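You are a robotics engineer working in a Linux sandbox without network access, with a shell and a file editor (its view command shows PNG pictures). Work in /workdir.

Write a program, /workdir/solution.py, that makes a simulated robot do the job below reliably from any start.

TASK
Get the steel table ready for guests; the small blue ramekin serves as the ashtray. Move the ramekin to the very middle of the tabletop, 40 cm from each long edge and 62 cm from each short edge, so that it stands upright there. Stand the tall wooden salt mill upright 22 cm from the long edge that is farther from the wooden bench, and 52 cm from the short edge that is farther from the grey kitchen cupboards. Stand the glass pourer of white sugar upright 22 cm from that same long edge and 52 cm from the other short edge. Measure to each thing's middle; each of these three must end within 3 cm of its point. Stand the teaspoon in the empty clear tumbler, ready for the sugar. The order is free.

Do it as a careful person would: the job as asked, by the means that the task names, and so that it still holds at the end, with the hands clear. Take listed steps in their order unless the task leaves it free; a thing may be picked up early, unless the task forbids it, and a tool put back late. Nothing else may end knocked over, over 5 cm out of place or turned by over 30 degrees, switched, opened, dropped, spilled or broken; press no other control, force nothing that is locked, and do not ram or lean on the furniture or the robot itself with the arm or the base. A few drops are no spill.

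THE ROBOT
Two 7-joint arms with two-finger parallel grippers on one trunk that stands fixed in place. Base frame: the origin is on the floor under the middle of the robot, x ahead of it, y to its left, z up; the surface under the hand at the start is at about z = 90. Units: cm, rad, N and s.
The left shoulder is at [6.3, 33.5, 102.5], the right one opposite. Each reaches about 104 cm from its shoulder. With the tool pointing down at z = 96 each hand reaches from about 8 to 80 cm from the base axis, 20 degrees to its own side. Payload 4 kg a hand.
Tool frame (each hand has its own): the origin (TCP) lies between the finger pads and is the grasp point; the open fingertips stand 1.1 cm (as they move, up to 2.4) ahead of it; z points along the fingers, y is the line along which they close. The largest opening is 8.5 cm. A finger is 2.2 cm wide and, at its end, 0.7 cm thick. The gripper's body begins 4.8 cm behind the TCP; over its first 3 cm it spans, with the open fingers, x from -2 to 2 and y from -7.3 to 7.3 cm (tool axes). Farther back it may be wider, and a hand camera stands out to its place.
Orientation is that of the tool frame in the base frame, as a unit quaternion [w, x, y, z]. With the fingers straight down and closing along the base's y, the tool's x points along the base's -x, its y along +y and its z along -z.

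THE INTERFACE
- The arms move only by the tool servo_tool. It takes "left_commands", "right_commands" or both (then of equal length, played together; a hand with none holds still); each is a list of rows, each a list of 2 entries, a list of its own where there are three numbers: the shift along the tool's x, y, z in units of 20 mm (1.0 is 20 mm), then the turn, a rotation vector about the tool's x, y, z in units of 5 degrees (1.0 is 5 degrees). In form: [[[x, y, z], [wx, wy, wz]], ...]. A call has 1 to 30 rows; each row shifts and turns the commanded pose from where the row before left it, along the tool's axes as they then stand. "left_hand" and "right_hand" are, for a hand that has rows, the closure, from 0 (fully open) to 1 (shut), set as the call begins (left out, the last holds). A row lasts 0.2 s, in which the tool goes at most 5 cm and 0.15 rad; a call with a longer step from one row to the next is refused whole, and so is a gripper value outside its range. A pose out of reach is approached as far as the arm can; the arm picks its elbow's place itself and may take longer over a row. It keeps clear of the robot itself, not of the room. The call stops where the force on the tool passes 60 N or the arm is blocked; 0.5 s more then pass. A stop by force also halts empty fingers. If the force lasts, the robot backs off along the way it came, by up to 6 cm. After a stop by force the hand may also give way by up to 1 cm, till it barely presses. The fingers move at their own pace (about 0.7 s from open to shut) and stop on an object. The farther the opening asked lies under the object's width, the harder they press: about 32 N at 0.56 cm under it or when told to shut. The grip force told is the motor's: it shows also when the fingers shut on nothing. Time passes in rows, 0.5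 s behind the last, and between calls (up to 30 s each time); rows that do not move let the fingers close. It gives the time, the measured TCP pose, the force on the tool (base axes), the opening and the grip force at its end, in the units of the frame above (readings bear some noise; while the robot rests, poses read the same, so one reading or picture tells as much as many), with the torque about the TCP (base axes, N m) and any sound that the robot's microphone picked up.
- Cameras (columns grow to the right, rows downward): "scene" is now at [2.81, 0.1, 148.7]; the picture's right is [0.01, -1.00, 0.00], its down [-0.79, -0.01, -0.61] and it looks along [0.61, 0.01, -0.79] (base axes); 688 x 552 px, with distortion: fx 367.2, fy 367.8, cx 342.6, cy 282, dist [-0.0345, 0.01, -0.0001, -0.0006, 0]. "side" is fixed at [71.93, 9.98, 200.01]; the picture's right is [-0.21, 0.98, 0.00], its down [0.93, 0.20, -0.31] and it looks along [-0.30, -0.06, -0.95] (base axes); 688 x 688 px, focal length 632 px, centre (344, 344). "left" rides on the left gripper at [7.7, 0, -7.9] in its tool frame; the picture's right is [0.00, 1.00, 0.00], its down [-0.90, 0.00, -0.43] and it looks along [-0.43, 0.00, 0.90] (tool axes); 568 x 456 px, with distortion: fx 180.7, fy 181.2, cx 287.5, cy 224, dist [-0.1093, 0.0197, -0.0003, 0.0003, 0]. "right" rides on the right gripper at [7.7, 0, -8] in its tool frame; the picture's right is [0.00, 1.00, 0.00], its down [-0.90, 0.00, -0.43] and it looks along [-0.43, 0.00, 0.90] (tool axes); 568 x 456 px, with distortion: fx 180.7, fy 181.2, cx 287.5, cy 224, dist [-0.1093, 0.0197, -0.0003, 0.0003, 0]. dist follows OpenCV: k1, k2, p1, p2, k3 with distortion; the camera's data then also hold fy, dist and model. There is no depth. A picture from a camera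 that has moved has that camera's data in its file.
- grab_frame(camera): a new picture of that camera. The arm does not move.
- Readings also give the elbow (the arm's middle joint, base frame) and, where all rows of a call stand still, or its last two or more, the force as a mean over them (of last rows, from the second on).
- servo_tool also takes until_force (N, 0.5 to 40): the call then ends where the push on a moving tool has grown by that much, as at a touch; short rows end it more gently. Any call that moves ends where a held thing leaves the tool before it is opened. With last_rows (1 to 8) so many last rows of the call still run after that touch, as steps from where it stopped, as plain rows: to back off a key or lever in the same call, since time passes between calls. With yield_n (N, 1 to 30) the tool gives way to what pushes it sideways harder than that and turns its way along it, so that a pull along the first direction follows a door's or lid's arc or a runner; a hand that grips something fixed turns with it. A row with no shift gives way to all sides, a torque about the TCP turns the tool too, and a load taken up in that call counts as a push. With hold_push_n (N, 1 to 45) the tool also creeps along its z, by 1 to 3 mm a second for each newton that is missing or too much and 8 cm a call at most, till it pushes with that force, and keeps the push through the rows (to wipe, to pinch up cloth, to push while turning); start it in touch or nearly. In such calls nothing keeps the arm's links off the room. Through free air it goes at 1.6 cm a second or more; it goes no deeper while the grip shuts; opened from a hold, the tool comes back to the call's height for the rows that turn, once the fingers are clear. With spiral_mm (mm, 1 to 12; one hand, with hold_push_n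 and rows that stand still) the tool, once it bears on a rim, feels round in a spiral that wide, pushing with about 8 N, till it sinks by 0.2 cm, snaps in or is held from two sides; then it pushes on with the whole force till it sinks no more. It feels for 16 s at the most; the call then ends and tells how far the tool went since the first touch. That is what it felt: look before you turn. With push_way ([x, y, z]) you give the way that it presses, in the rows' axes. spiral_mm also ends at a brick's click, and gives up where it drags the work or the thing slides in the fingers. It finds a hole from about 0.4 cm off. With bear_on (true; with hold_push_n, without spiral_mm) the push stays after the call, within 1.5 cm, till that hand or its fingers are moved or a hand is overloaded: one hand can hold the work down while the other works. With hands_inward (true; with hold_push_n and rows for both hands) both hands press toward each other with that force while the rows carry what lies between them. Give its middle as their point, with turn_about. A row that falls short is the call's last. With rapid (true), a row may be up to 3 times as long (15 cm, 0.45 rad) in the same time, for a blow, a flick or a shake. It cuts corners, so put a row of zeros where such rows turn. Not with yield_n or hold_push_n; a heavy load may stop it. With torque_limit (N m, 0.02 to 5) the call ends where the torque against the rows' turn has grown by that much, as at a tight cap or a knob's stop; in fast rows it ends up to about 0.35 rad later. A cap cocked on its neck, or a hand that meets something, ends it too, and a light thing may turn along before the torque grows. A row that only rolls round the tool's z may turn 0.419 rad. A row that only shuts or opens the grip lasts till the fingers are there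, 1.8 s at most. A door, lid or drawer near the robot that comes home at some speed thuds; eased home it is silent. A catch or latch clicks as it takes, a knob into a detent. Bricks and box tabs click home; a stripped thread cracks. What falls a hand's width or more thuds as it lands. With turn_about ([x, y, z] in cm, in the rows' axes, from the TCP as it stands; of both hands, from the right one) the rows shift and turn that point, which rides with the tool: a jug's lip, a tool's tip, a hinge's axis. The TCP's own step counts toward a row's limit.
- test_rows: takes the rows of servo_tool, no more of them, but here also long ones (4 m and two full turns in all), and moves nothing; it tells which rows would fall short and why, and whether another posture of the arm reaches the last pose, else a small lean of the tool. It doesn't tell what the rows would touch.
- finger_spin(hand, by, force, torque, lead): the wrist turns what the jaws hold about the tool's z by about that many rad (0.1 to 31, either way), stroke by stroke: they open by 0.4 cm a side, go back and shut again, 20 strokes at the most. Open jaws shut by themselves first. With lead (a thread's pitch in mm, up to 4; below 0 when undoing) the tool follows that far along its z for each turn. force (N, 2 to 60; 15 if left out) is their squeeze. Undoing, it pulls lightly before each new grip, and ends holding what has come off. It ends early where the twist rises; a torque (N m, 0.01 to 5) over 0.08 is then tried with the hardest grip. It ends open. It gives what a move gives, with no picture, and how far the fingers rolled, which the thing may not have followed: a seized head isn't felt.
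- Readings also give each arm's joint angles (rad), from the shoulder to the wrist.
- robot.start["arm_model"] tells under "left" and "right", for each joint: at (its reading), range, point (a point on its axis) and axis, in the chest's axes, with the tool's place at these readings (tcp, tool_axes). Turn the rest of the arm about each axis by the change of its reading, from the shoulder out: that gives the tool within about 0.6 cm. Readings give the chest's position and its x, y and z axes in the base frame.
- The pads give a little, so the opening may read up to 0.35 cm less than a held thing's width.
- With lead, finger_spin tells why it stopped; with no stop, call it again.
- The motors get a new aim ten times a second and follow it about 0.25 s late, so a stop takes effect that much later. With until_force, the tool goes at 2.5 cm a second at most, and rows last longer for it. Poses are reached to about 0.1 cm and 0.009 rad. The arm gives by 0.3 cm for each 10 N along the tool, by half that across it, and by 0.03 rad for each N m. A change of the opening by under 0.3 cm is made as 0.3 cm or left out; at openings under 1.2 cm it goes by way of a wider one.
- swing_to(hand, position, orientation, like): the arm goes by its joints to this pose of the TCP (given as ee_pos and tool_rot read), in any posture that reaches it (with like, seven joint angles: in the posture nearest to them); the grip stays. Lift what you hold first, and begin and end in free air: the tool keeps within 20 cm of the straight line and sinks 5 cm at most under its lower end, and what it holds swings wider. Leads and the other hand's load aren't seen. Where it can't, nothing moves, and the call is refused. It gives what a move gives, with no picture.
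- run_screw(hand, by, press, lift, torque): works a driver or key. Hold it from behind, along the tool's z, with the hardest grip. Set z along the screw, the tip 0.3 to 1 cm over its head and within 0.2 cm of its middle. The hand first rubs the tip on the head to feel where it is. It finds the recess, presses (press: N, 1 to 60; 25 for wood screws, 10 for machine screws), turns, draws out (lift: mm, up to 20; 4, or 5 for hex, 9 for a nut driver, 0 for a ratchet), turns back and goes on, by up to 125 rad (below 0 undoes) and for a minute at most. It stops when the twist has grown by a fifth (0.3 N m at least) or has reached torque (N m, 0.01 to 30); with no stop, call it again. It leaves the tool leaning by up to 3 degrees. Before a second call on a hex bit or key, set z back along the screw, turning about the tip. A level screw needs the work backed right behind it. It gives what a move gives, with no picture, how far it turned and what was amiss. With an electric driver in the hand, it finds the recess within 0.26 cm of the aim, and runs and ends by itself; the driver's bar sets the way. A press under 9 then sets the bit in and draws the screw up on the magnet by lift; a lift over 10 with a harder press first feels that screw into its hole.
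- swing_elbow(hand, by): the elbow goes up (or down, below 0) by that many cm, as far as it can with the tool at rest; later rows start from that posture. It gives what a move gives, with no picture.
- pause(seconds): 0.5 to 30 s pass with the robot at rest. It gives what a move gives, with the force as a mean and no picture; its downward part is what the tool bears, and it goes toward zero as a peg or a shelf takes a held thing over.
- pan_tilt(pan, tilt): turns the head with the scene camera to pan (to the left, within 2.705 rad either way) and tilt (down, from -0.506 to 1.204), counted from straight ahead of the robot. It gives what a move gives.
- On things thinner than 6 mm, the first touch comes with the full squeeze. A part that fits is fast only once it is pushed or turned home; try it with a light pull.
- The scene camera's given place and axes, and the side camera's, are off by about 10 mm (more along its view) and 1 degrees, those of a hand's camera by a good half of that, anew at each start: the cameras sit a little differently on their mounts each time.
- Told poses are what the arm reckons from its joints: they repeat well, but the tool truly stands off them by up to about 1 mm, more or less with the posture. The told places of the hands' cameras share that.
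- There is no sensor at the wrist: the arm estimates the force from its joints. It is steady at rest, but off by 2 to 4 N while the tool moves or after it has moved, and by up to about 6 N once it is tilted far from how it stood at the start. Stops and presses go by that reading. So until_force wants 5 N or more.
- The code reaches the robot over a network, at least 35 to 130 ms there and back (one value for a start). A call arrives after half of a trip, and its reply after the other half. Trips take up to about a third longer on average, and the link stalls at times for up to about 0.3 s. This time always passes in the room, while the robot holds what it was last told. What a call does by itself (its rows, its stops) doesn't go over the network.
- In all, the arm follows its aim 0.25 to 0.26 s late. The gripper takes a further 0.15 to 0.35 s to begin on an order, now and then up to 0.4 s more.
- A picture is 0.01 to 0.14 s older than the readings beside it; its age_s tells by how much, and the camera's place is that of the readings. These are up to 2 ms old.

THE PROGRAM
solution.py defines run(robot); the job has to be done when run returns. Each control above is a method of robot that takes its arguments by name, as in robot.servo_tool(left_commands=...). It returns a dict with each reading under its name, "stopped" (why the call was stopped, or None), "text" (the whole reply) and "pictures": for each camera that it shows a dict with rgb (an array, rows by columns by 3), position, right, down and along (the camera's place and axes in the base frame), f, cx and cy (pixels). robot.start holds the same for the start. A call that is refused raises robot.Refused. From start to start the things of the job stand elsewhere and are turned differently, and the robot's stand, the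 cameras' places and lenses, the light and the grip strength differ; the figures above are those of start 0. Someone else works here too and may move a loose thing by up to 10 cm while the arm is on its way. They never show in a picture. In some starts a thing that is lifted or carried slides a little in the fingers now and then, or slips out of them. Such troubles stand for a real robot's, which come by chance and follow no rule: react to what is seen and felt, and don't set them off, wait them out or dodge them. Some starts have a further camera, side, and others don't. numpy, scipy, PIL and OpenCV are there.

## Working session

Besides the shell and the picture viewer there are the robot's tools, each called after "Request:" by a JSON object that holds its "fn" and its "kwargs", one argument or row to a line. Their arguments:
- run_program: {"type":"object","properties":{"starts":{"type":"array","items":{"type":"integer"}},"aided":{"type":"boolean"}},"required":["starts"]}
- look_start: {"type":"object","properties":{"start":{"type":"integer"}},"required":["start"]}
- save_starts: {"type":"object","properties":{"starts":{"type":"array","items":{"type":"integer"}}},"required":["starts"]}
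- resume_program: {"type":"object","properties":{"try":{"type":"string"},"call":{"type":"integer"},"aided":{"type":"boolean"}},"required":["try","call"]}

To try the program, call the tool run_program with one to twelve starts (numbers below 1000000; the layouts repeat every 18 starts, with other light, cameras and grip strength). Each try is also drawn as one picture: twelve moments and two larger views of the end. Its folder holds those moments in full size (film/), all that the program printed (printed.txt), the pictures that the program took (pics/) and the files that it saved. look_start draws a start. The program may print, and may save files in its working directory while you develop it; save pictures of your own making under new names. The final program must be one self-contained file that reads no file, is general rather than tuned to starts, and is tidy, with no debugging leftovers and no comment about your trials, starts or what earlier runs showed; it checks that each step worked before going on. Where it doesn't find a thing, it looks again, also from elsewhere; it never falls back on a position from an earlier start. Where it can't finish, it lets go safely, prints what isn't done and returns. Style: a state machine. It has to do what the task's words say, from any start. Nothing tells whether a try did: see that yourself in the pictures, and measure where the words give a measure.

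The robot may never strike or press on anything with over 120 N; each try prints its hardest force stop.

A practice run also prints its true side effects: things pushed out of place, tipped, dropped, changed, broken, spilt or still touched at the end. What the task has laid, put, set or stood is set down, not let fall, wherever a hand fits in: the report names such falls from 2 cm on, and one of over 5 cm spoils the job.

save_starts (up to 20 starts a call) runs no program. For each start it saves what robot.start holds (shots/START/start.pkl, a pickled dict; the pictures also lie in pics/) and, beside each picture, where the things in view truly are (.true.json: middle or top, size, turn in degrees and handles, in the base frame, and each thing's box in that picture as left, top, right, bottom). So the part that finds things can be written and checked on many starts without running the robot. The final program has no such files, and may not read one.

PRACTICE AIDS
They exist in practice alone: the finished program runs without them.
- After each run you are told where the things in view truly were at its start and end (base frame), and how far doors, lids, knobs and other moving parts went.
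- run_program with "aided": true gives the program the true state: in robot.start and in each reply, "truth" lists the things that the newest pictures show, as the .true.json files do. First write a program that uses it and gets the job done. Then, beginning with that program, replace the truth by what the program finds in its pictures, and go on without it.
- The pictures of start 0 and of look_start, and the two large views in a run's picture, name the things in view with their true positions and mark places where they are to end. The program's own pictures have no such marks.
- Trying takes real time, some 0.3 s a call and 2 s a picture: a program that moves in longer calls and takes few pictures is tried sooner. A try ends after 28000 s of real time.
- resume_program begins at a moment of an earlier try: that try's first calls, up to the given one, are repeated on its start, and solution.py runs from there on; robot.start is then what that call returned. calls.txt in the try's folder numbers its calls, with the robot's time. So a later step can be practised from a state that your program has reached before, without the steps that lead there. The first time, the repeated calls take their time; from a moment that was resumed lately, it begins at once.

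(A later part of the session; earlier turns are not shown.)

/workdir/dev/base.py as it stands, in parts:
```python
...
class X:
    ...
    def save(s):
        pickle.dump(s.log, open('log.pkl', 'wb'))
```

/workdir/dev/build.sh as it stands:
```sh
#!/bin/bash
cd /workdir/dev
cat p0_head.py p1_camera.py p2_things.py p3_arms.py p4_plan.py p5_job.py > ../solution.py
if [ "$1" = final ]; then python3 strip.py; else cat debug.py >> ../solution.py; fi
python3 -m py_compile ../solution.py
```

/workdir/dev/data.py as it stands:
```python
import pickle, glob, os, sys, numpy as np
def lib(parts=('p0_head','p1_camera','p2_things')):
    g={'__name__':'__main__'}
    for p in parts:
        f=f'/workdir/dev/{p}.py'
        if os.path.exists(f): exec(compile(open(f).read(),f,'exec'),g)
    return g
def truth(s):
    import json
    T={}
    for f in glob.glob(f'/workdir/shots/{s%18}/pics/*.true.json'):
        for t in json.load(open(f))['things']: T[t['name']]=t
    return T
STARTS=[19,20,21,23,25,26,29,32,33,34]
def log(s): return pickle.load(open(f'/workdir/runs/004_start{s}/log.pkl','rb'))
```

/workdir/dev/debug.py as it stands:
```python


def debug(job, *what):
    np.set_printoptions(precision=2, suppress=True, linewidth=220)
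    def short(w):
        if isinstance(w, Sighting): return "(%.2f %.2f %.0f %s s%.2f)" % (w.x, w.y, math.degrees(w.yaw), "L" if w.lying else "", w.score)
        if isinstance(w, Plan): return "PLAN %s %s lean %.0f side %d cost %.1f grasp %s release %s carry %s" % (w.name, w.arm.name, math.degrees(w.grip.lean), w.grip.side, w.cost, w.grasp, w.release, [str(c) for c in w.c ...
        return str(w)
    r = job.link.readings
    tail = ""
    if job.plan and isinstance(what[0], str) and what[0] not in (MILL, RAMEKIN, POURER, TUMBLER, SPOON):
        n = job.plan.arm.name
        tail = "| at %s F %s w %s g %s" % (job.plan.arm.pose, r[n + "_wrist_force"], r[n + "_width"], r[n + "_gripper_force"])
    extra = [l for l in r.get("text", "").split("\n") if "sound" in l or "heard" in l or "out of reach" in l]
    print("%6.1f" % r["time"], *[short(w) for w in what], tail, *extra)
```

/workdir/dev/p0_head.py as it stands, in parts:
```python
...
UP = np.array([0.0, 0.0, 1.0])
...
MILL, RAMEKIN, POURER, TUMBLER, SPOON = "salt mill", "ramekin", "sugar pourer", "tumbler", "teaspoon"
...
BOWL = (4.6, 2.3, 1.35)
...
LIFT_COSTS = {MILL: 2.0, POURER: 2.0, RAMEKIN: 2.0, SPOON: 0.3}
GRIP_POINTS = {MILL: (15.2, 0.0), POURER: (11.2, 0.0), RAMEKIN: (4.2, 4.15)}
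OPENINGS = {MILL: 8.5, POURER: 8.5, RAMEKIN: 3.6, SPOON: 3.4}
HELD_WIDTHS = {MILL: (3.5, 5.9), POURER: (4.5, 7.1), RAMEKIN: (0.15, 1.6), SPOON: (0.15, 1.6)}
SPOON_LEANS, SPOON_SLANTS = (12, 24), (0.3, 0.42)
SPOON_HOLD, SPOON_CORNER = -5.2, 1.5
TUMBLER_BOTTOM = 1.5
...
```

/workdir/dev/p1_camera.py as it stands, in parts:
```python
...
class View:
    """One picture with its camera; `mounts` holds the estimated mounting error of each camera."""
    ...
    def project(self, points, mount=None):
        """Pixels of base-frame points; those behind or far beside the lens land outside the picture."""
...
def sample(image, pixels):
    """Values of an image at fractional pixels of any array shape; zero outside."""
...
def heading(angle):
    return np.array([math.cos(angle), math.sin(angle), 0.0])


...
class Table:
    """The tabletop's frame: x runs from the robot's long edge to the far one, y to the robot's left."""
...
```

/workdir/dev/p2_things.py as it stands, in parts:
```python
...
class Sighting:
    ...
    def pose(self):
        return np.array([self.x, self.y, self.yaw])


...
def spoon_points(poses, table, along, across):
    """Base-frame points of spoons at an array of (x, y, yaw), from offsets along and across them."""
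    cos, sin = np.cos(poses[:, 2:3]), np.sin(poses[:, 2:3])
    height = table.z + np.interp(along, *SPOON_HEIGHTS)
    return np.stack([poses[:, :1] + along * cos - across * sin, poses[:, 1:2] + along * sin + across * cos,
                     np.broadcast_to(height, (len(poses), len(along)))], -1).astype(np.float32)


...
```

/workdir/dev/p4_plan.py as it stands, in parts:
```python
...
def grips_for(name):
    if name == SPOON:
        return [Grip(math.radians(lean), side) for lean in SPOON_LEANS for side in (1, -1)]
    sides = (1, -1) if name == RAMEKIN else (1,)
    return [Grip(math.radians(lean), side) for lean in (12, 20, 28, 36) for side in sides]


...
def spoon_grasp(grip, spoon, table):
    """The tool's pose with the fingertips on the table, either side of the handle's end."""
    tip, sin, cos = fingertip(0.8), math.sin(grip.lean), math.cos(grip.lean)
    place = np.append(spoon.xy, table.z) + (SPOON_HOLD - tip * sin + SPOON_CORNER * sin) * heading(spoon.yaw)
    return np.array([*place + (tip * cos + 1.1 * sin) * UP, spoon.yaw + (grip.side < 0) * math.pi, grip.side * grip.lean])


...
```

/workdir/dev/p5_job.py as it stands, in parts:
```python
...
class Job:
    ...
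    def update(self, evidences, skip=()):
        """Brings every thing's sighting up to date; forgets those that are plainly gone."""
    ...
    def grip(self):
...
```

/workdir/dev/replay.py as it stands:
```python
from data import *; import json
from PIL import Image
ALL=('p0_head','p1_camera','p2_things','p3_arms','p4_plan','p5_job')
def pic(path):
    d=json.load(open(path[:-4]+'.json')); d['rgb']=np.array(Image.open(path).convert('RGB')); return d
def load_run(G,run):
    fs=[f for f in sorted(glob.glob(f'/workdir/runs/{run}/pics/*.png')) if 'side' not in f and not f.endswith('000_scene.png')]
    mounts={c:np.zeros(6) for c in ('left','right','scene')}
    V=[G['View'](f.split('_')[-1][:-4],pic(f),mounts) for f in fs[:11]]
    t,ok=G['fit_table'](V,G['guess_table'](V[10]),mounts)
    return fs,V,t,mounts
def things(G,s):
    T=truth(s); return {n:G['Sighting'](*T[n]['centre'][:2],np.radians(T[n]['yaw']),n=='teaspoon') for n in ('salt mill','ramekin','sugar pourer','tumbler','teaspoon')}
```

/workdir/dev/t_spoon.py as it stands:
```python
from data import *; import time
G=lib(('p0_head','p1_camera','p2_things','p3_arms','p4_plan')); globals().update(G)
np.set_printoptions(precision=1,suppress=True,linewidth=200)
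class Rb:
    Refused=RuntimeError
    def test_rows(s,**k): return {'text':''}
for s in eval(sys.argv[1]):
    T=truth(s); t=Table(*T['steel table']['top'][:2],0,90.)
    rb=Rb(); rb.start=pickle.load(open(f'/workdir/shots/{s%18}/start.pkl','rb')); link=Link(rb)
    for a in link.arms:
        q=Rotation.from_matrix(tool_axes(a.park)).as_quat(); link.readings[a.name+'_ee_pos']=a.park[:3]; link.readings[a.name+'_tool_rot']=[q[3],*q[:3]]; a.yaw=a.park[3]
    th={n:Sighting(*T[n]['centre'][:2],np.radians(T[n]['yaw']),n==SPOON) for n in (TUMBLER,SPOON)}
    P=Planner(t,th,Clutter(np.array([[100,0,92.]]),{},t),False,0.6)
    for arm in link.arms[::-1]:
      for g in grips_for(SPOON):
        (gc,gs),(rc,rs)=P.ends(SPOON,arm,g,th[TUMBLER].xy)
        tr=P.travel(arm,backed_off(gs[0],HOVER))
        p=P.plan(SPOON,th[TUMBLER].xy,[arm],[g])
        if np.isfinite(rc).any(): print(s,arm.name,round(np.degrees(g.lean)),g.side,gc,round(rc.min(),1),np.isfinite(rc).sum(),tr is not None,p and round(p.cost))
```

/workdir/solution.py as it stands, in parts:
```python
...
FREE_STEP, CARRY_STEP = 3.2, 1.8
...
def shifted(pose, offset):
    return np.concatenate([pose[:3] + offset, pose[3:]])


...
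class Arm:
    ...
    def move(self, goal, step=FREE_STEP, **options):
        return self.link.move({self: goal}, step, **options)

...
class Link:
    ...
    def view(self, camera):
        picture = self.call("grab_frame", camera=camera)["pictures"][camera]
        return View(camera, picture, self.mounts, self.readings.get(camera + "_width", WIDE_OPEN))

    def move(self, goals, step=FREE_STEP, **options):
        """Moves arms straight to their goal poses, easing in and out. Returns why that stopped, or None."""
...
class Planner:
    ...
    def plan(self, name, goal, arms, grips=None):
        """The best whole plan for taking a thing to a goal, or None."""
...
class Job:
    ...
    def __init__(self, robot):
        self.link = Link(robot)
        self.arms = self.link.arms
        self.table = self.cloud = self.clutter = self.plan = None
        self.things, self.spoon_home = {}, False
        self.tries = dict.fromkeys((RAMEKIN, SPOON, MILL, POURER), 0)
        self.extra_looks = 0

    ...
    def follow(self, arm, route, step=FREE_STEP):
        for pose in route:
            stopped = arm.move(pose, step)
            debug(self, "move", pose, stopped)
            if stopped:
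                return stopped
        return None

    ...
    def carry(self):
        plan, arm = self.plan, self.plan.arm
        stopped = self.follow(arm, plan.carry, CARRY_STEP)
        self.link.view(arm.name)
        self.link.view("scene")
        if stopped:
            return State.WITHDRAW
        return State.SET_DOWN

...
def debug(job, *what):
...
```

View /tmp/a.png

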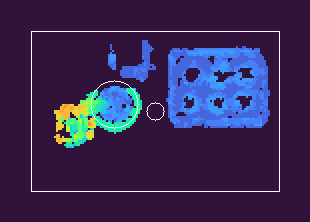

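```bash
cd /workdir/dev && python3 - <<'E'
import re
s=open('p4_plan.py').read()
s=s.replace('''    place = np.append(spoon.xy, table.z) + (SPOON_HOLD - tip * sin + SPOON_CORNER * sin) * heading(spoon.yaw)
    return np.array([*place + (tip * cos + 1.1 * sin) * UP, spoon.yaw + (grip.side < 0) * math.pi, grip.side * grip.lean])''','''    place = np.append(spoon.xy, table.z) + (SPOON_HOLD + (SPOON_CORNER - tip) * sin) * heading(spoon.yaw)
    height = tip * cos + 1.1 * abs(sin)
    return np.array([*place + height * UP, spoon.yaw + (grip.side < 0) * math.pi, grip.side * grip.lean])''')
s=s.replace('''    if name == SPOON:
        return 0.0
''','''    if name == SPOON:
        return 20 * (grip.lean - 0.2) ** 2
''')
open('p4_plan.py','w').write(s)
s=open('p0_head.py').read()
s=s.replace('SPOON_LEANS, SPOON_SLANTS = (12, 24), (0.3, 0.42)','SPOON_LEANS, SPOON_SLANTS = (-12, 0, 12, 24), (0.3, 0.42)')
s=s.replace('SPOON_HOLD, SPOON_CORNER = -5.2, 1.5','SPOON_HOLD, SPOON_CORNER = -4.5, 1.5')
s=s.replace('GRIP_POINTS = {MILL: (15.2, 0.0), POURER: (11.2, 0.0), RAMEKIN: (4.2, 4.15)}','GRIP_POINTS = {MILL: (14.2, 0.0), POURER: (10.6, 0.0), RAMEKIN: (4.5, 4.15)}')
open('p0_head.py','w').write(s)
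E
(python3 t_plan.py "range(9)" > /tmp/p1.txt & python3 t_plan.py "range(9,18)" > /tmp/p2.txt; wait); cat /tmp/p1.txt /tmp/p2.txt; python3 t_spoon.py "[3,14,17]"
```

```text
0 ram l l20/-1 y-45>-45 up3 n2 c0 | tea r l12/1 y-51>-105 up12 n2 c6 | sal r l20/1 y15>15 up3 n2 c0 | sug l l20/1 y-0>-0 up3 n3 c1 2
1 ram r l20/-1 y45>45 up3 n3 c1 | tea l l12/-1 y-19>-15 up8 n3 c5 | sal l l20/1 y-60>-60 up3 n2 c0 | sug l l28/1 y-75>-60 up3 n3 c7 1
2 ram l l28/-1 y-60>-45 up3 n3 c1 | tea r l12/1 y112>105 up3 n3 c2 | sal r l20/1 y45>45 up3 n2 c0 | sug l l36/1 y15>15 up3 n3 c14 1
3 ram r l20/1 y45>45 up3 n3 c6 | sal r l20/1 y0>0 up3 n3 c5 | tea r l0/-1 y-11>-105 up3 n3 c10 | sug r l20/1 y30>30 up3 n3 c1 2
4 ram l l28/-1 y-60>-75 up3 n3 c4 | tea r l12/-1 y114>75 up8 n2 c5 | sal l l20/1 y-45>-45 up3 n2 c0 | sug l l20/1 y-30>-30 up3 n3 c1 2
5 ram l l28/-1 y-45>-45 up3 n3 c3 | tea r l12/-1 y129>90 up16 n2 c6 | sal l l28/1 y-75>-75 up3 n2 c0 | sug l l20/1 y-75>-75 up3 n3 c14 2
6 ram r l20/-1 y0>-15 up3 n3 c4 | tea r l12/1 y-51>-105 up8 n2 c5 | sal r l20/1 y75>75 up3 n2 c0 | sug l l20/1 y-30>-30 up3 n3 c5 1
7 ram r l20/1 y75>75 up3 n3 c1 | tea l l12/-1 y-180>-105 up12 n3 c7 | sal r l20/1 y-15>-15 up3 n2 c0 | sug r l28/1 y30>30 up3 n3 c1 1
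8 ram l l20/-1 y-60>-45 up3 n3 c7 | tea r l12/1 y-1>-105 up16 n2 c7 | sal l l20/1 y-60>-60 up3 n2 c5 | sug l l20/1 y-30>-30 up3 n3 c1 1
9 ram r l20/1 y90>60 up3 n3 c2 | tea r l12/1 y38>90 up3 n2 c5 | sal r l20/1 y90>90 up3 n2 c0 | sug l l20/1 y-0>-15 up3 n3 c1 1
10 ram l l20/-1 y-45>-45 up3 n3 c2 | tea r l12/-1 y-21>-45 up8 n2 c5 | sal l l20/1 y-45>-45 up3 n2 c1 | sug l l36/1 y-0>-0 up3 n3 c17 1
11 ram r l20/1 y75>75 up3 n3 c1 | tea r l12/1 y94>105 up12 n3 c6 | sal l l20/1 y-45>-45 up3 n2 c0 | sug r l20/1 y30>30 up3 n3 c1 1
12 ram r l20/1 y90>60 up3 n3 c10 | tea r l0/1 y166>120 up8 n3 c7 | sal l l20/1 y-45>-45 up3 n2 c0 | sug l l20/1 y-30>-30 up3 n3 c3 2
13 ram r l28/1 y75>75 up3 n3 c1 | tea r l12/1 y47>75 up3 n3 c6 | sal l l20/1 y-45>-45 up3 n2 c0 | sug r l28/1 y45>45 up3 n3 c1 2
14 ram r l20/1 y60>60 up3 n3 c8 | tea r l0/-1 y38>45 up8 n3 c10 | sal l l20/1 y-45>-45 up3 n2 c0 | sug l l28/1 y-15>-15 up3 n3 c7 2
15 ram r l28/-1 y75>45 up3 n3 c8 | tea r l12/1 y82>90 up3 n2 c4 | sal r l20/1 y15>60 up3 n3 c3 | sug l l28/1 y-30>-30 up3 n3 c5 1
16 ram r l20/1 y60>60 up3 n3 c1 | tea l l0/-1 y-14>-105 up12 n2 c8 | sal r l20/1 y15>15 up3 n3 c13 | sug l l20/1 y-15>-15 up3 n3 c1 2
17 ram l l28/-1 y-60>-60 up3 n3 c8 | tea r l0/-1 y126>60 up3 n3 c7 | sal r l20/1 y45>45 up3 n2 c1 | sug l l20/1 y-60>-15 up3 n3 c13 2
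3 right -12 1 [0.4] 2.8 14 True 12
3 right -12 -1 [0.] 4.1 13 True 13
3 right 0 1 [2.9] 0.8 18 True 10
3 right 0 -1 [2.9] 1.5 18 True 10
3 right 12 1 [inf] 0.1 23 False None
3 right 12 -1 [inf] 0.1 23 False None
3 right 24 1 [inf] 0.0 28 False None
3 right 24 -1 [inf] 0.0 29 False None
14 right -12 1 [4.1] 2.8 16 True 20
14 right -12 -1 [0.] 3.2 15 True 10
14 right 0 1 [5.1] 0.8 19 True 17
14 right 0 -1 [0.] 1.0 19 True 5
14 right 12 1 [5.6] 0.1 24 True None
14 right 12 -1 [3.6] 0.1 24 True 7
14 right 24 1 [inf] 0.0 26 False None
14 right 24 -1 [inf] 0.0 27 False None
14 left -12 1 [0.] 8.2 4 True 17
14 left -12 -1 [0.] 7.2 4 True 16
14 left 0 1 [0.] 8.0 2 True None
14 left 0 -1 [0.] 8.0 2 True 19
17 right -12 1 [0.] 2.8 17 True 10
17 right -12 -1 [0.] 2.2 16 True 10
17 right 0 1 [0.8] 0.8 22 True 6
17 right 0 -1 [0.8] 0.8 22 True 6
17 right 12 1 [3.7] 0.1 24 False None
17 right 12 -1 [3.7] 0.1 24 False None
17 right 24 1 [inf] 0.0 24 False None
17 right 24 -1 [inf] 0.0 25 False None
```

```bash
cd /workdir/dev && ./build.sh && cd .. && sed -i 's/dict.fromkeys((RAMEKIN, SPOON, MILL, POURER), 0)/dict.fromkeys((SPOON,), 0)/' solution.py && python3 - <<'E'
s=open('/workdir/solution.py').read()
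s=s.replace('''        stopped = self.follow(arm, plan.carry, CARRY_STEP)
''','''        arm.move(shifted(arm.pose, 2 * UP), 0.6)
        debug(self, "lifted")
        self.link.view(arm.name)
        stopped = self.follow(arm, plan.carry, CARRY_STEP)
''')
open('/workdir/solution.py','w').write(s)
E
```

```text
(no output)
```

Request:
{"fn": "run_program", "kwargs": {
  "starts": [0,19,20,32]
}}

```text
start 0: the program ran to its end; ended at 81 s after 44 calls; force stops 0; side effects: none; picture: runs/006_start0/film.png
truly, at the start (base frame, cm): ramekin middle [52.1, 0.4, 92.3], turned -163.0 degrees; steel table top [70.0, 0.0, 90.0], turned -90.0 degrees; salt mill middle [54.5, -23.0, 99.0], turned -91.0 degrees; sugar pourer middle [38.0, 43.1, 96.7], turned -113.0 degrees; teaspoon middle [39.3, 6.2, 90.7], turned -51.0 degrees; tumbler middle [33.9, -33.3, 94.6], turned 171.0 degrees; basil sprig middle [61.2, 36.3, 99.7], turned -111.0 degrees; basil sprig middle [57.0, 42.6, 98.9], turned -85.0 degrees
truly, at the end (base frame, cm): ramekin middle [52.1, 0.4, 92.3], turned -163.0 degrees; steel table top [70.0, 0.0, 90.0], turned -90.0 degrees; salt mill middle [54.5, -23.0, 99.0], turned -91.0 degrees; sugar pourer middle [38.0, 43.1, 96.7], turned -113.0 degrees; teaspoon middle [34.7, -32.1, 96.6], turned -124.0 degrees; tumbler middle [33.9, -33.3, 94.6], turned 171.0 degrees; basil sprig middle [60.3, 45.4, 99.9], turned -103.0 degrees; basil sprig middle [57.0, 42.6, 98.9], turned -85.0 degrees
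82 102.82  -1.83  -0.94] carry ['[ 36.79   9.9  104.57  -0.86   0.21]', '[ 35.37 -29.46 114.27  -1.83  -0.94]'] 
  18.8 State.APPROACH 
  38.3 move [ 35.57  11.32 107.94  -0.86   0.21] None | at [ 35.82  11.35 108.02  -0.87   0.21] F [-0.8, 0.3, -0.3] w 8.53 g 0.0
  39.9 move [ 35.57  11.32 101.37  -0.86   0.21] None | at [ 35.64  11.28 101.37  -0.86   0.21] F [-0.3, 2.7, 1.5] w 8.53 g 0.0
  39.9 State.AIM 
  39.9 close (39.70 6.29 -52 L s0.62) | at [ 35.64  11.28 101.37  -0.86   0.21] F [-0.3, 2.7, 1.5] w 8.53 g 0.0
  39.9 State.GRIP 
  48.0 touch [36.83 10.01 92.57 -0.91  0.21] stopped in row 14 (right hand): the force on the tool changed by as much as was asked; the commanded pose now lies on the row's line, as far along as the tool got | at [36.81 10.13 92.52 -0.91  0.21] F [-0.6, -0.7, 1.4] w 3.4 g 0.1
  49.1 rest | at [36.81 10.13 92.52 -0.91  0.21] F [-0.7, -0.7, 0.6] w 3.4 g 0.3
  50.6 shut | at [36.83 10.16 92.6  -0.91  0.21] F [-1.1, 1.2, 3.0] w 0.89 g 31.5
  50.6 State.CARRY 
  52.5 lifted | at [36.77 10.1  94.53 -0.91  0.21] F [-1.2, 1.5, -1.4] w 0.89 g 31.2
  54.8 move [ 36.79   9.9  104.57  -0.86   0.21] None | at [ 36.88   9.89 104.56  -0.86   0.2 ] F [0.1, 1.0, -0.5] w 0.89 g 31.8
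  60.4 move [ 35.37 -29.46 114.27  -1.83  -0.94] None | at [ 35.3  -29.51 114.24  -1.84  -0.94] F [0.1, 2.5, -4.1] w 0.89 g 32.0
  60.4 State.SET_DOWN 
  65.7 in [ 34.74 -31.82 102.82  -1.83  -0.94] None | at [ 34.7  -31.76 102.87  -1.84  -0.94] F [-3.0, 0.1, -0.6] w 0.89 g 31.7
  67.2 set [ 34.74 -31.82 102.82  -1.83  -0.94] stopped in row 6 (right hand): the held thing left the tool; the commanded pose is now the measured one | at [ 34.68 -31.76 102.21  -1.83  -0.94] F [-1.8, 0.6, -1.6] w 0.0 g 25.4
  67.2 State.WITHDRAW 
  71.0 move [ 32.8  -38.79 107.51  -1.83  -0.94] None | at [ 32.79 -38.81 107.53  -1.83  -0.94] F [-1.4, 0.4, -0.7] w 3.4 g 0.1
  72.6 State.SURVEY 
  74.2 move [ 32.79 -38.78 112.94  -1.83  -0.94] None | at [ 32.83 -38.8  112.99  -1.83  -0.94] F [-0.9, -0.1, -2.3] w 8.53 g 0.0
  78.4 move [ 28.89 -49.39 117.47  -1.39   0.35] None | at [ 28.85 -49.4  117.39  -1.39   0.34] F [0.3, 1.8, -0.8] w 8.53 g 0.0
  80.6 move [ 25.   -60.   122.    -0.95   0.2 ] None | at [ 24.99 -60.02 121.94  -0.95   0.2 ] F [0.5, 2.1, 0.0] w 8.53 g 0.1
  80.6 salt mill (54.64 -22.82 0  s0.75) 
  80.6 ramekin (52.38 0.63 0  s0.76) 
  80.6 sugar pourer (38.34 43.25 0  s0.81) 
  80.6 tumbler (34.08 -32.78 0  s0.78) 
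  80.6 State.CHOOSE 
  80.6 State.FINISH 
teaspoon done

start 19: the program ran to its end; ended at 87 s after 45 calls; force stops 0; side effects: none; picture: runs/006_start19/film.png
truly, at the start (base frame, cm): ramekin middle [47.9, 13.3, 92.3], turned 89.0 degrees; steel table top [65.0, 5.0, 90.0], turned -90.0 degrees; salt mill middle [46.3, -9.6, 99.0], turned -44.0 degrees; sugar pourer middle [45.5, 25.0, 96.7], turned 80.0 degrees; teaspoon middle [32.6, 9.7, 90.7], turned 161.0 degrees; tumbler middle [47.9, -30.3, 94.6], turned 23.0 degrees; basil sprig middle [56.2, 41.3, 99.7], turned -111.0 degrees; basil sprig middle [52.0, 47.6, 98.9], turned -85.0 degrees; flour bowl middle [68.5, 25.4, 94.0], turned -90.0 degrees; dough ball middle [70.0, -13.0, 91.7]; serving spoon middle [68.1, 29.9, 95.5], turned -87.0 degrees; basil sprig middle [62.7, 44.4, 98.6], turned -92.0 degrees; basil sprig middle [55.3, 50.4, 99.9], turned -103.0 degrees
truly, at the end (base frame, cm): ramekin middle [47.9, 13.3, 92.3], turned 89.0 degrees; steel table top [65.0, 5.0, 90.0], turned -90.0 degrees; salt mill middle [46.3, -9.6, 99.0], turned -44.0 degrees; sugar pourer middle [45.5, 25.0, 96.7], turned 80.0 degrees; teaspoon middle [49.2, -30.5, 96.7], turned 163.0 degrees; tumbler middle [47.9, -30.3, 94.6], turned 23.0 degrees; basil sprig middle [55.3, 50.4, 99.9], turned -103.0 degrees; basil sprig middle [52.0, 47.6, 98.9], turned -85.0 degrees; basil sprig middle [56.2, 41.3, 99.7], turned -111.0 degrees; basil sprig middle [62.3, 49.3, 99.5], turned -92.0 degrees
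one | at [ 38.97   7.62 107.87  -0.35  -0.21] F [-1.5, 2.5, 0.7] w 8.53 g 0.0
  41.1 move [ 39.03   7.6  101.34  -0.35  -0.21] None | at [ 39.05   7.61 101.36  -0.35  -0.21] F [0.8, 0.1, 1.9] w 8.53 g 0.1
  41.1 State.AIM 
  41.1 close (31.90 9.75 162 L s0.50) | at [ 39.05   7.61 101.36  -0.35  -0.21] F [0.8, 0.1, 1.9] w 8.53 g 0.1
  41.1 State.GRIP 
  49.4 touch [36.37  8.31 92.54 -0.31 -0.21] stopped in row 14 (left hand): the force on the tool changed by as much as was asked; the commanded pose now lies on the row's line, as far along as the tool got | at [36.36  8.34 92.56 -0.31 -0.21] F [-0.5, 1.2, 2.7] w 3.4 g 0.1
  50.5 rest | at [36.37  8.34 92.56 -0.31 -0.21] F [-0.4, 1.1, 2.1] w 3.4 g 0.0
  51.8 shut | at [36.41  8.33 92.68 -0.31 -0.21] F [-0.8, 2.0, 3.5] w 0.88 g 33.4
  51.8 State.CARRY 
  53.8 lifted | at [36.35  8.36 94.57 -0.31 -0.21] F [1.0, -0.1, -0.3] w 0.88 g 33.3
  55.7 move [ 37.27   8.24 100.04  -0.35  -0.21] None | at [ 37.35   8.22 100.08  -0.34  -0.21] F [-1.0, -0.5, 0.6] w 0.88 g 32.5
  59.7 move [ 37.28 -15.79 108.04  -0.3    0.49] None | at [ 37.14 -15.84 107.82  -0.31   0.48] F [2.4, -1.5, -0.2] w 0.88 g 32.7
  63.1 move [ 50.23 -30.86 114.66  -0.26   1.06] None | at [ 50.3  -30.84 114.72  -0.26   1.06] F [4.3, -0.5, -1.2] w 0.88 g 32.9
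  63.1 State.SET_DOWN 
  68.6 in [ 48.54 -30.41 103.1   -0.26   1.06] None | at [ 48.59 -30.34 103.22  -0.26   1.06] F [3.7, -1.5, -1.9] w 0.88 g 32.7
  71.2 set [ 48.54 -30.41 103.1   -0.26   1.06] stopped in row 10 (left hand): the force on the tool changed by as much as was asked; the commanded pose now lies on the row's line, as far along as the tool got | at [ 48.57 -30.32 102.28  -0.26   1.06] F [3.4, -1.7, 0.6] w 0.88 g 32.8
  71.2 State.WITHDRAW 
  75.1 move [ 41.   -28.27 106.69  -0.26   1.06] None | at [ 40.9  -28.25 106.73  -0.26   1.06] F [3.8, -0.9, -2.0] w 3.45 g 0.1
  76.7 State.SURVEY 
  78.6 move [ 40.9  -28.26 116.91  -0.26   1.06] None | at [ 40.99 -28.26 116.95  -0.26   1.06] F [4.5, -0.4, -1.0] w 8.47 g 0.0
  82.9 move [ 42.    20.   116.91   0.34   0.35] None | at [ 41.88  19.94 116.75   0.34   0.35] F [1.3, -0.7, 0.6] w 8.47 g 0.1
  86.7 move [ 25.    60.   122.     0.95   0.2 ] None | at [ 24.83  60.01 121.96   0.95   0.2 ] F [0.7, -1.8, -0.5] w 8.47 g 0.0
  86.7 salt mill (46.32 -9.49 0  s0.65) 
  86.7 ramekin (48.23 13.47 0  s0.82) 
  86.7 sugar pourer (45.77 25.24 0  s0.64) 
  86.7 tumbler (48.14 -30.21 0  s0.62) 
  86.7 State.CHOOSE 
  86.7 State.FINISH 
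teaspoon done

start 20: the program ran to its end; ended at 90 s after 47 calls; force stops 0; side effects: none; picture: runs/006_start20/film.png
truly, at the start (base frame, cm): ramekin middle [58.6, 5.8, 92.3], turned -49.0 degrees; steel table top [75.0, 0.0, 90.0], turned -90.0 degrees; salt mill middle [58.6, -14.0, 99.0], turned -2.0 degrees; sugar pourer middle [51.3, 36.8, 96.7], turned 175.0 degrees; teaspoon middle [39.8, 7.1, 90.7], turned 112.0 degrees; tumbler middle [51.5, -52.7, 94.6], turned -80.0 degrees; basil sprig middle [66.2, 36.3, 99.7], turned -111.0 degrees; basil sprig middle [62.0, 42.6, 98.9], turned -85.0 degrees
truly, at the end (base frame, cm): ramekin middle [58.6, 5.8, 92.3], turned -49.0 degrees; steel table top [75.0, 0.0, 90.0], turned -90.0 degrees; salt mill middle [58.6, -14.0, 99.0], turned -2.0 degrees; sugar pourer middle [51.3, 36.8, 96.7], turned 175.0 degrees; teaspoon middle [52.3, -54.0, 96.6], turned 139.0 degrees; tumbler middle [51.5, -52.7, 94.6], turned -80.0 degrees
.06]'] 
  17.9 State.APPROACH 
  40.1 move [ 42.18   1.21 113.01   1.91   0.21] None | at [ 42.21   1.22 112.87   1.91   0.2 ] F [-1.3, -1.1, -0.5] w 8.51 g 0.0
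  41.9 move [ 42.18   1.21 101.44   1.91   0.21] None | at [ 42.14   1.24 101.49   1.91   0.21] F [0.6, 0.8, 1.6] w 8.51 g 0.1
  41.9 State.AIM 
  41.9 close (39.55 7.71 114 L s0.46) | at [ 42.14   1.24 101.49   1.91   0.21] F [0.6, 0.8, 1.6] w 8.51 g 0.1
  41.9 State.GRIP 
  50.1 touch [41.45  3.41 92.64  1.99  0.21] stopped in row 15 (right hand): the force on the tool changed by as much as was asked; the commanded pose now lies on the row's line, as far along as the tool got | at [41.48  3.39 92.5   1.98  0.21] F [-1.0, -0.7, 1.8] w 3.44 g 0.2
  51.1 rest | at [41.49  3.4  92.5   1.98  0.21] F [-0.9, -0.6, 1.3] w 3.44 g 0.0
  52.5 shut | at [41.49  3.42 92.6   1.98  0.21] F [-0.5, 0.0, 2.9] w 0.89 g 29.7
  52.5 State.CARRY 
  54.3 lifted | at [41.53  3.41 94.55  1.98  0.21] F [0.1, -0.5, -0.1] w 0.89 g 30.1
  55.5 move [41.56  2.97 95.64  1.91  0.21] None | at [41.5   2.97 95.58  1.91  0.21] F [0.2, -0.7, 1.0] w 0.89 g 29.9
  57.7 move [40.09 -6.52 98.76  1.9   0.  ] None | at [40.03 -6.57 98.77  1.9   0.01] F [0.4, 1.6, -0.2] w 0.89 g 29.4
  65.6 move [ 52.04 -54.78 114.77   1.83  -1.06] None | at [ 52.06 -54.77 114.68   1.83  -1.06] F [-3.3, 3.3, 3.8] w 0.89 g 29.4
  65.6 State.SET_DOWN 
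  70.7 in [ 51.58 -53.09 103.2    1.83  -1.06] None | at [ 51.69 -53.12 103.25   1.83  -1.06] F [-3.7, 2.3, 5.6] w 0.89 g 30.6
  73.5 set [ 51.58 -53.09 103.2    1.83  -1.06] stopped in row 13 (right hand): the held thing left the tool; the commanded pose is now the measured one | at [ 51.58 -53.06 101.71   1.83  -1.07] F [-3.1, 2.9, 6.1] w 0.0 g 22.0
  73.5 State.WITHDRAW 
  77.1 move [ 49.52 -45.46 106.05   1.83  -1.07] None | at [ 49.53 -45.46 106.14   1.83  -1.07] F [-2.9, 1.2, 3.7] w 3.4 g 0.0
  78.7 State.SURVEY 
  80.3 move [ 49.52 -45.45 113.01   1.83  -1.07] None | at [ 49.53 -45.42 113.08   1.83  -1.06] F [-3.1, 1.8, 4.8] w 8.51 g 0.0
  86.1 move [ 37.26 -52.73 117.51   0.44   0.35] None | at [ 37.21 -52.83 117.45   0.44   0.36] F [0.2, 0.8, 0.9] w 8.51 g 0.0
  90.4 move [ 25.   -60.   122.    -0.95   0.2 ] None | at [ 25.05 -59.95 121.97  -0.95   0.2 ] F [0.6, 1.0, 0.8] w 8.51 g 0.0
  90.4 salt mill (58.39 -13.81 0  s0.76) 
  90.4 ramekin (58.76 5.89 0  s0.75) 
  90.4 sugar pourer (51.34 37.09 0  s0.75) 
  90.4 tumbler (51.39 -52.64 0  s0.59) 
  90.4 State.CHOOSE 
  90.4 State.FINISH 
teaspoon done

start 32: the program ran to its end; ended at 86 s after 45 calls; force stops 0; side effects: none; picture: runs/006_start32/film.png
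truly, at the start (base frame, cm): ramekin middle [36.3, 25.9, 92.3], turned 140.0 degrees; steel table top [70.0, 0.0, 90.0], turned -90.0 degrees; salt mill middle [51.9, -9.3, 99.0], turned 29.0 degrees; sugar pourer middle [53.0, 22.0, 96.7], turned -105.0 degrees; teaspoon middle [37.2, 8.3, 90.7], turned -142.0 degrees; tumbler middle [52.5, -48.8, 94.6], turned -93.0 degrees; basil sprig middle [61.2, 36.3, 99.7], turned -111.0 degrees; basil sprig middle [57.0, 42.6, 98.9], turned -85.0 degrees; basil sprig middle [60.3, 45.4, 99.9], turned -103.0 degrees; basil sprig middle [67.7, 39.4, 98.6], turned -92.0 degrees
truly, at the end (base frame, cm): ramekin middle [36.3, 25.9, 92.3], turned 140.0 degrees; steel table top [70.0, 0.0, 90.0], turned -90.0 degrees; salt mill middle [51.9, -9.3, 99.0], turned 29.0 degrees; sugar pourer middle [53.0, 22.0, 96.7], turned -105.0 degrees; teaspoon middle [52.4, -48.2, 96.8], turned -121.0 degrees; tumbler middle [52.1, -49.5, 94.6], turned -91.0 degrees; basil sprig middle [60.3, 45.4, 99.9], turned -103.0 degrees; basil sprig middle [57.0, 42.6, 98.9], turned -85.0 degrees
13   0.21] None | at [ 42.06 -19.94 116.76  -0.13   0.2 ] F [-1.5, 1.0, 0.5] w 8.5 g 0.0
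  39.0 move [ 39.25   9.97 116.93   0.7    0.21] None | at [ 39.17  10.   116.98   0.7    0.21] F [-1.0, 0.5, 0.7] w 8.5 g 0.1
  40.9 move [ 39.25   9.97 101.35   0.7    0.21] None | at [ 39.32   9.95 101.39   0.7    0.21] F [-2.5, 1.2, 0.5] w 8.5 g 0.1
  40.9 State.AIM 
  40.9 close (37.39 8.41 -140 L s0.58) | at [ 39.32   9.95 101.39   0.7    0.21] F [-2.5, 1.2, 0.5] w 8.5 g 0.1
  40.9 State.GRIP 
  49.3 touch [40.68 11.17 92.55  0.7   0.21] stopped in row 15 (right hand): the force on the tool changed by as much as was asked; the commanded pose now lies on the row's line, as far along as the tool got | at [40.61 11.14 92.48  0.7   0.21] F [-2.2, 1.6, 1.4] w 3.43 g 0.1
  50.3 rest | at [40.61 11.15 92.49  0.7   0.21] F [-2.0, 1.9, 0.7] w 3.43 g 0.0
  51.7 shut | at [40.67 11.18 92.6   0.71  0.21] F [-1.8, 0.9, 3.1] w 0.86 g 32.3
  51.7 State.CARRY 
  53.5 lifted | at [40.6  11.18 94.44  0.71  0.21] F [-0.3, 0.9, 0.7] w 0.86 g 32.9
  54.8 move [40.68 11.17 95.55  0.7   0.21] None | at [40.68 11.15 95.68  0.7   0.21] F [-0.9, 0.1, -0.6] w 0.86 g 33.0
  58.8 move [ 42.06 -13.87 103.38   0.85   0.7 ] None | at [ 42.16 -13.9  103.28   0.85   0.69] F [-1.8, 3.0, -0.1] w 0.86 g 32.5
  63.8 move [ 54.08 -45.36 113.89   1.05   1.36] None | at [ 53.96 -45.38 113.75   1.04   1.36] F [-1.5, 2.6, -1.0] w 0.86 g 32.7
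  63.8 State.SET_DOWN 
  68.9 in [ 52.86 -47.47 102.45   1.05   1.36] None | at [ 52.78 -47.4  102.44   1.05   1.36] F [-0.4, 2.4, -0.2] w 0.86 g 32.2
  72.0 set [ 52.86 -47.47 102.45   1.05   1.36] stopped in row 12 (right hand): the force on the tool changed by as much as was asked; the commanded pose now lies on the row's line, as far along as the tool got | at [ 52.87 -47.5  101.1    1.05   1.36] F [-0.7, 3.4, 1.3] w 0.86 g 33.1
  72.0 State.WITHDRAW 
  76.1 move [ 48.52 -55.15 102.99   1.05   1.36] None | at [ 48.47 -55.15 103.01   1.05   1.36] F [-0.8, 3.3, -0.6] w 3.43 g 0.0
  77.6 State.SURVEY 
  79.1 move [ 48.47 -55.14 107.93   1.05   1.36] None | at [ 48.49 -55.14 108.04   1.05   1.35] F [-1.7, 2.1, 0.9] w 8.5 g 0.0
  85.6 move [ 25.   -60.   122.    -0.95   0.2 ] None | at [ 24.98 -60.03 121.77  -0.96   0.2 ] F [-1.6, 1.8, 0.4] w 8.5 g 0.2
  85.6 salt mill (51.76 -9.23 0  s0.67) 
  85.6 ramekin (36.34 25.93 0  s0.75) 
  85.6 sugar pourer (53.12 22.10 0  s0.76) 
  85.6 tumbler (51.88 -49.30 0  s0.61) 
  85.6 State.CHOOSE 
  85.6 State.FINISH 
teaspoon done
```

```bash
cd /workdir; for s in 0 19 20 32; do ls runs/006_start$s/pics | grep png | tail -9 | tr '\n' ' '; echo; done; cat > dev/tail.py <<'E'
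import sys,glob
from PIL import Image
# tail.py RUN a b : pictures a..b (python slice) of the run, cropped
rows=[]
for run in sys.argv[3:]:
    fs=sorted(glob.glob(f'/workdir/runs/{run}/pics/*.png'))[int(sys.argv[1]):int(sys.argv[2]) or None]
    rows.append([Image.open(f).convert('RGB').resize((299,240)) if 'scene' in f else Image.open(f).convert('RGB').crop((167,100,407,340)) for f in fs])
W=Image.new('RGB',(max(sum(i.width for i in r) for r in rows),240*len(rows)))
for k,r in enumerate(rows):
    x=0
    for i in r: W.paste(i,(x,240*k)); x+=i.width
W.save('/tmp/a.png')
E
python3 dev/tail.py -10 -1 006_start0 006_start19 006_start20 006_start32
```

```text
030_right.png 033_right.png 035_right.png 039_right.png 040_scene.png 044_right.png 045_scene.png 050_right.png 055_scene.png 
030_left.png 032_left.png 034_left.png 040_left.png 041_scene.png 045_left.png 046_scene.png 051_left.png 056_scene.png 
030_right.png 033_right.png 035_right.png 042_right.png 043_scene.png 047_right.png 048_scene.png 053_right.png 058_scene.png 
030_right.png 033_right.png 035_right.png 040_right.png 041_scene.png 045_right.png 046_scene.png 051_right.png 055_scene.png 
```

View /tmp/a.png

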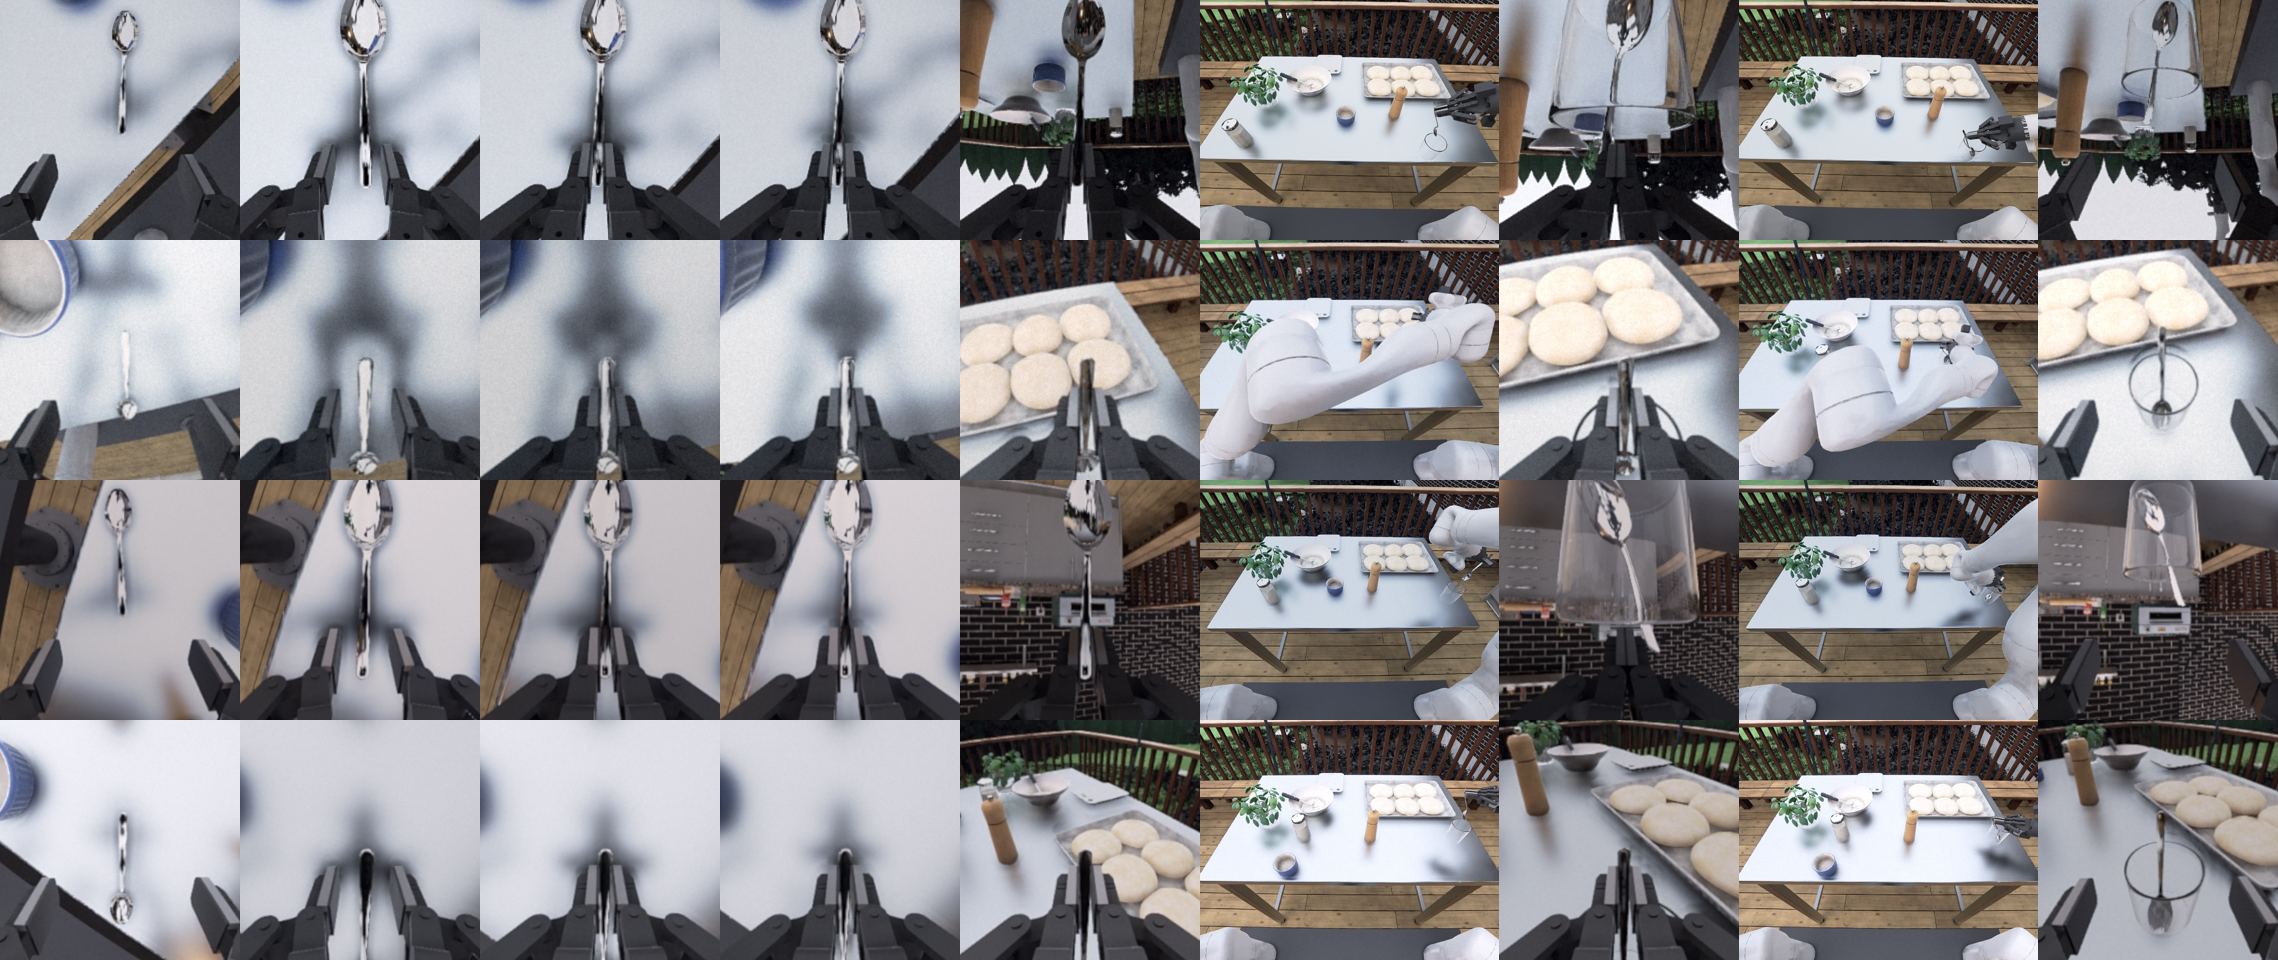

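```bash
cd /workdir/dev && cat > /tmp/r.py <<'E'
import sys; sys.path.insert(0,'/workdir/dev')
from replay import *
G=lib(ALL); globals().update(G)
rows=[]
for run,ids in (('006_start0',('030_right','033_right')),('006_start20',('030_right','033_right')),('006_start32',('030_right',)),('006_start19',('030_left',))):
    fs,V,t,mounts=load_run(G,run); s=things(G,int(run.split('start')[1]))[SPOON]
    a,c=np.meshgrid(np.arange(-8.5,8.5,.025),np.arange(-2,2,.025))
    P=spoon_points(s.pose[None],Table(0,0,0,90.),a.ravel(),c.ravel())[0].reshape(a.shape+(3,))
    for i in ids:
        v=View(i[4:],pic(f'/workdir/runs/{run}/pics/{i}.png'),mounts)
        im=sample(v.rgb,v.project(P)).astype(np.uint8).copy()
        for k in range(-8,9): cv2.line(im,(int((k+8.5)*40),0),(int((k+8.5)*40),10),(255,0,0))
        cv2.ellipse(im,(int((BOWL[0]+8.5)*40),80),(int(BOWL[1]*40),int(BOWL[2]*40)),0,0,360,(0,255,0))
        for sg in (-1,1): cv2.line(im,(80,80+sg*18),(400,80+sg*10),(0,255,0))
        rows.append(im)
Image.fromarray(np.hstack([np.vstack(rows[:3]),np.vstack(rows[3:])])).save('/tmp/a.png')
E
python3 /tmp/r.py
```

```text
(no output)
```

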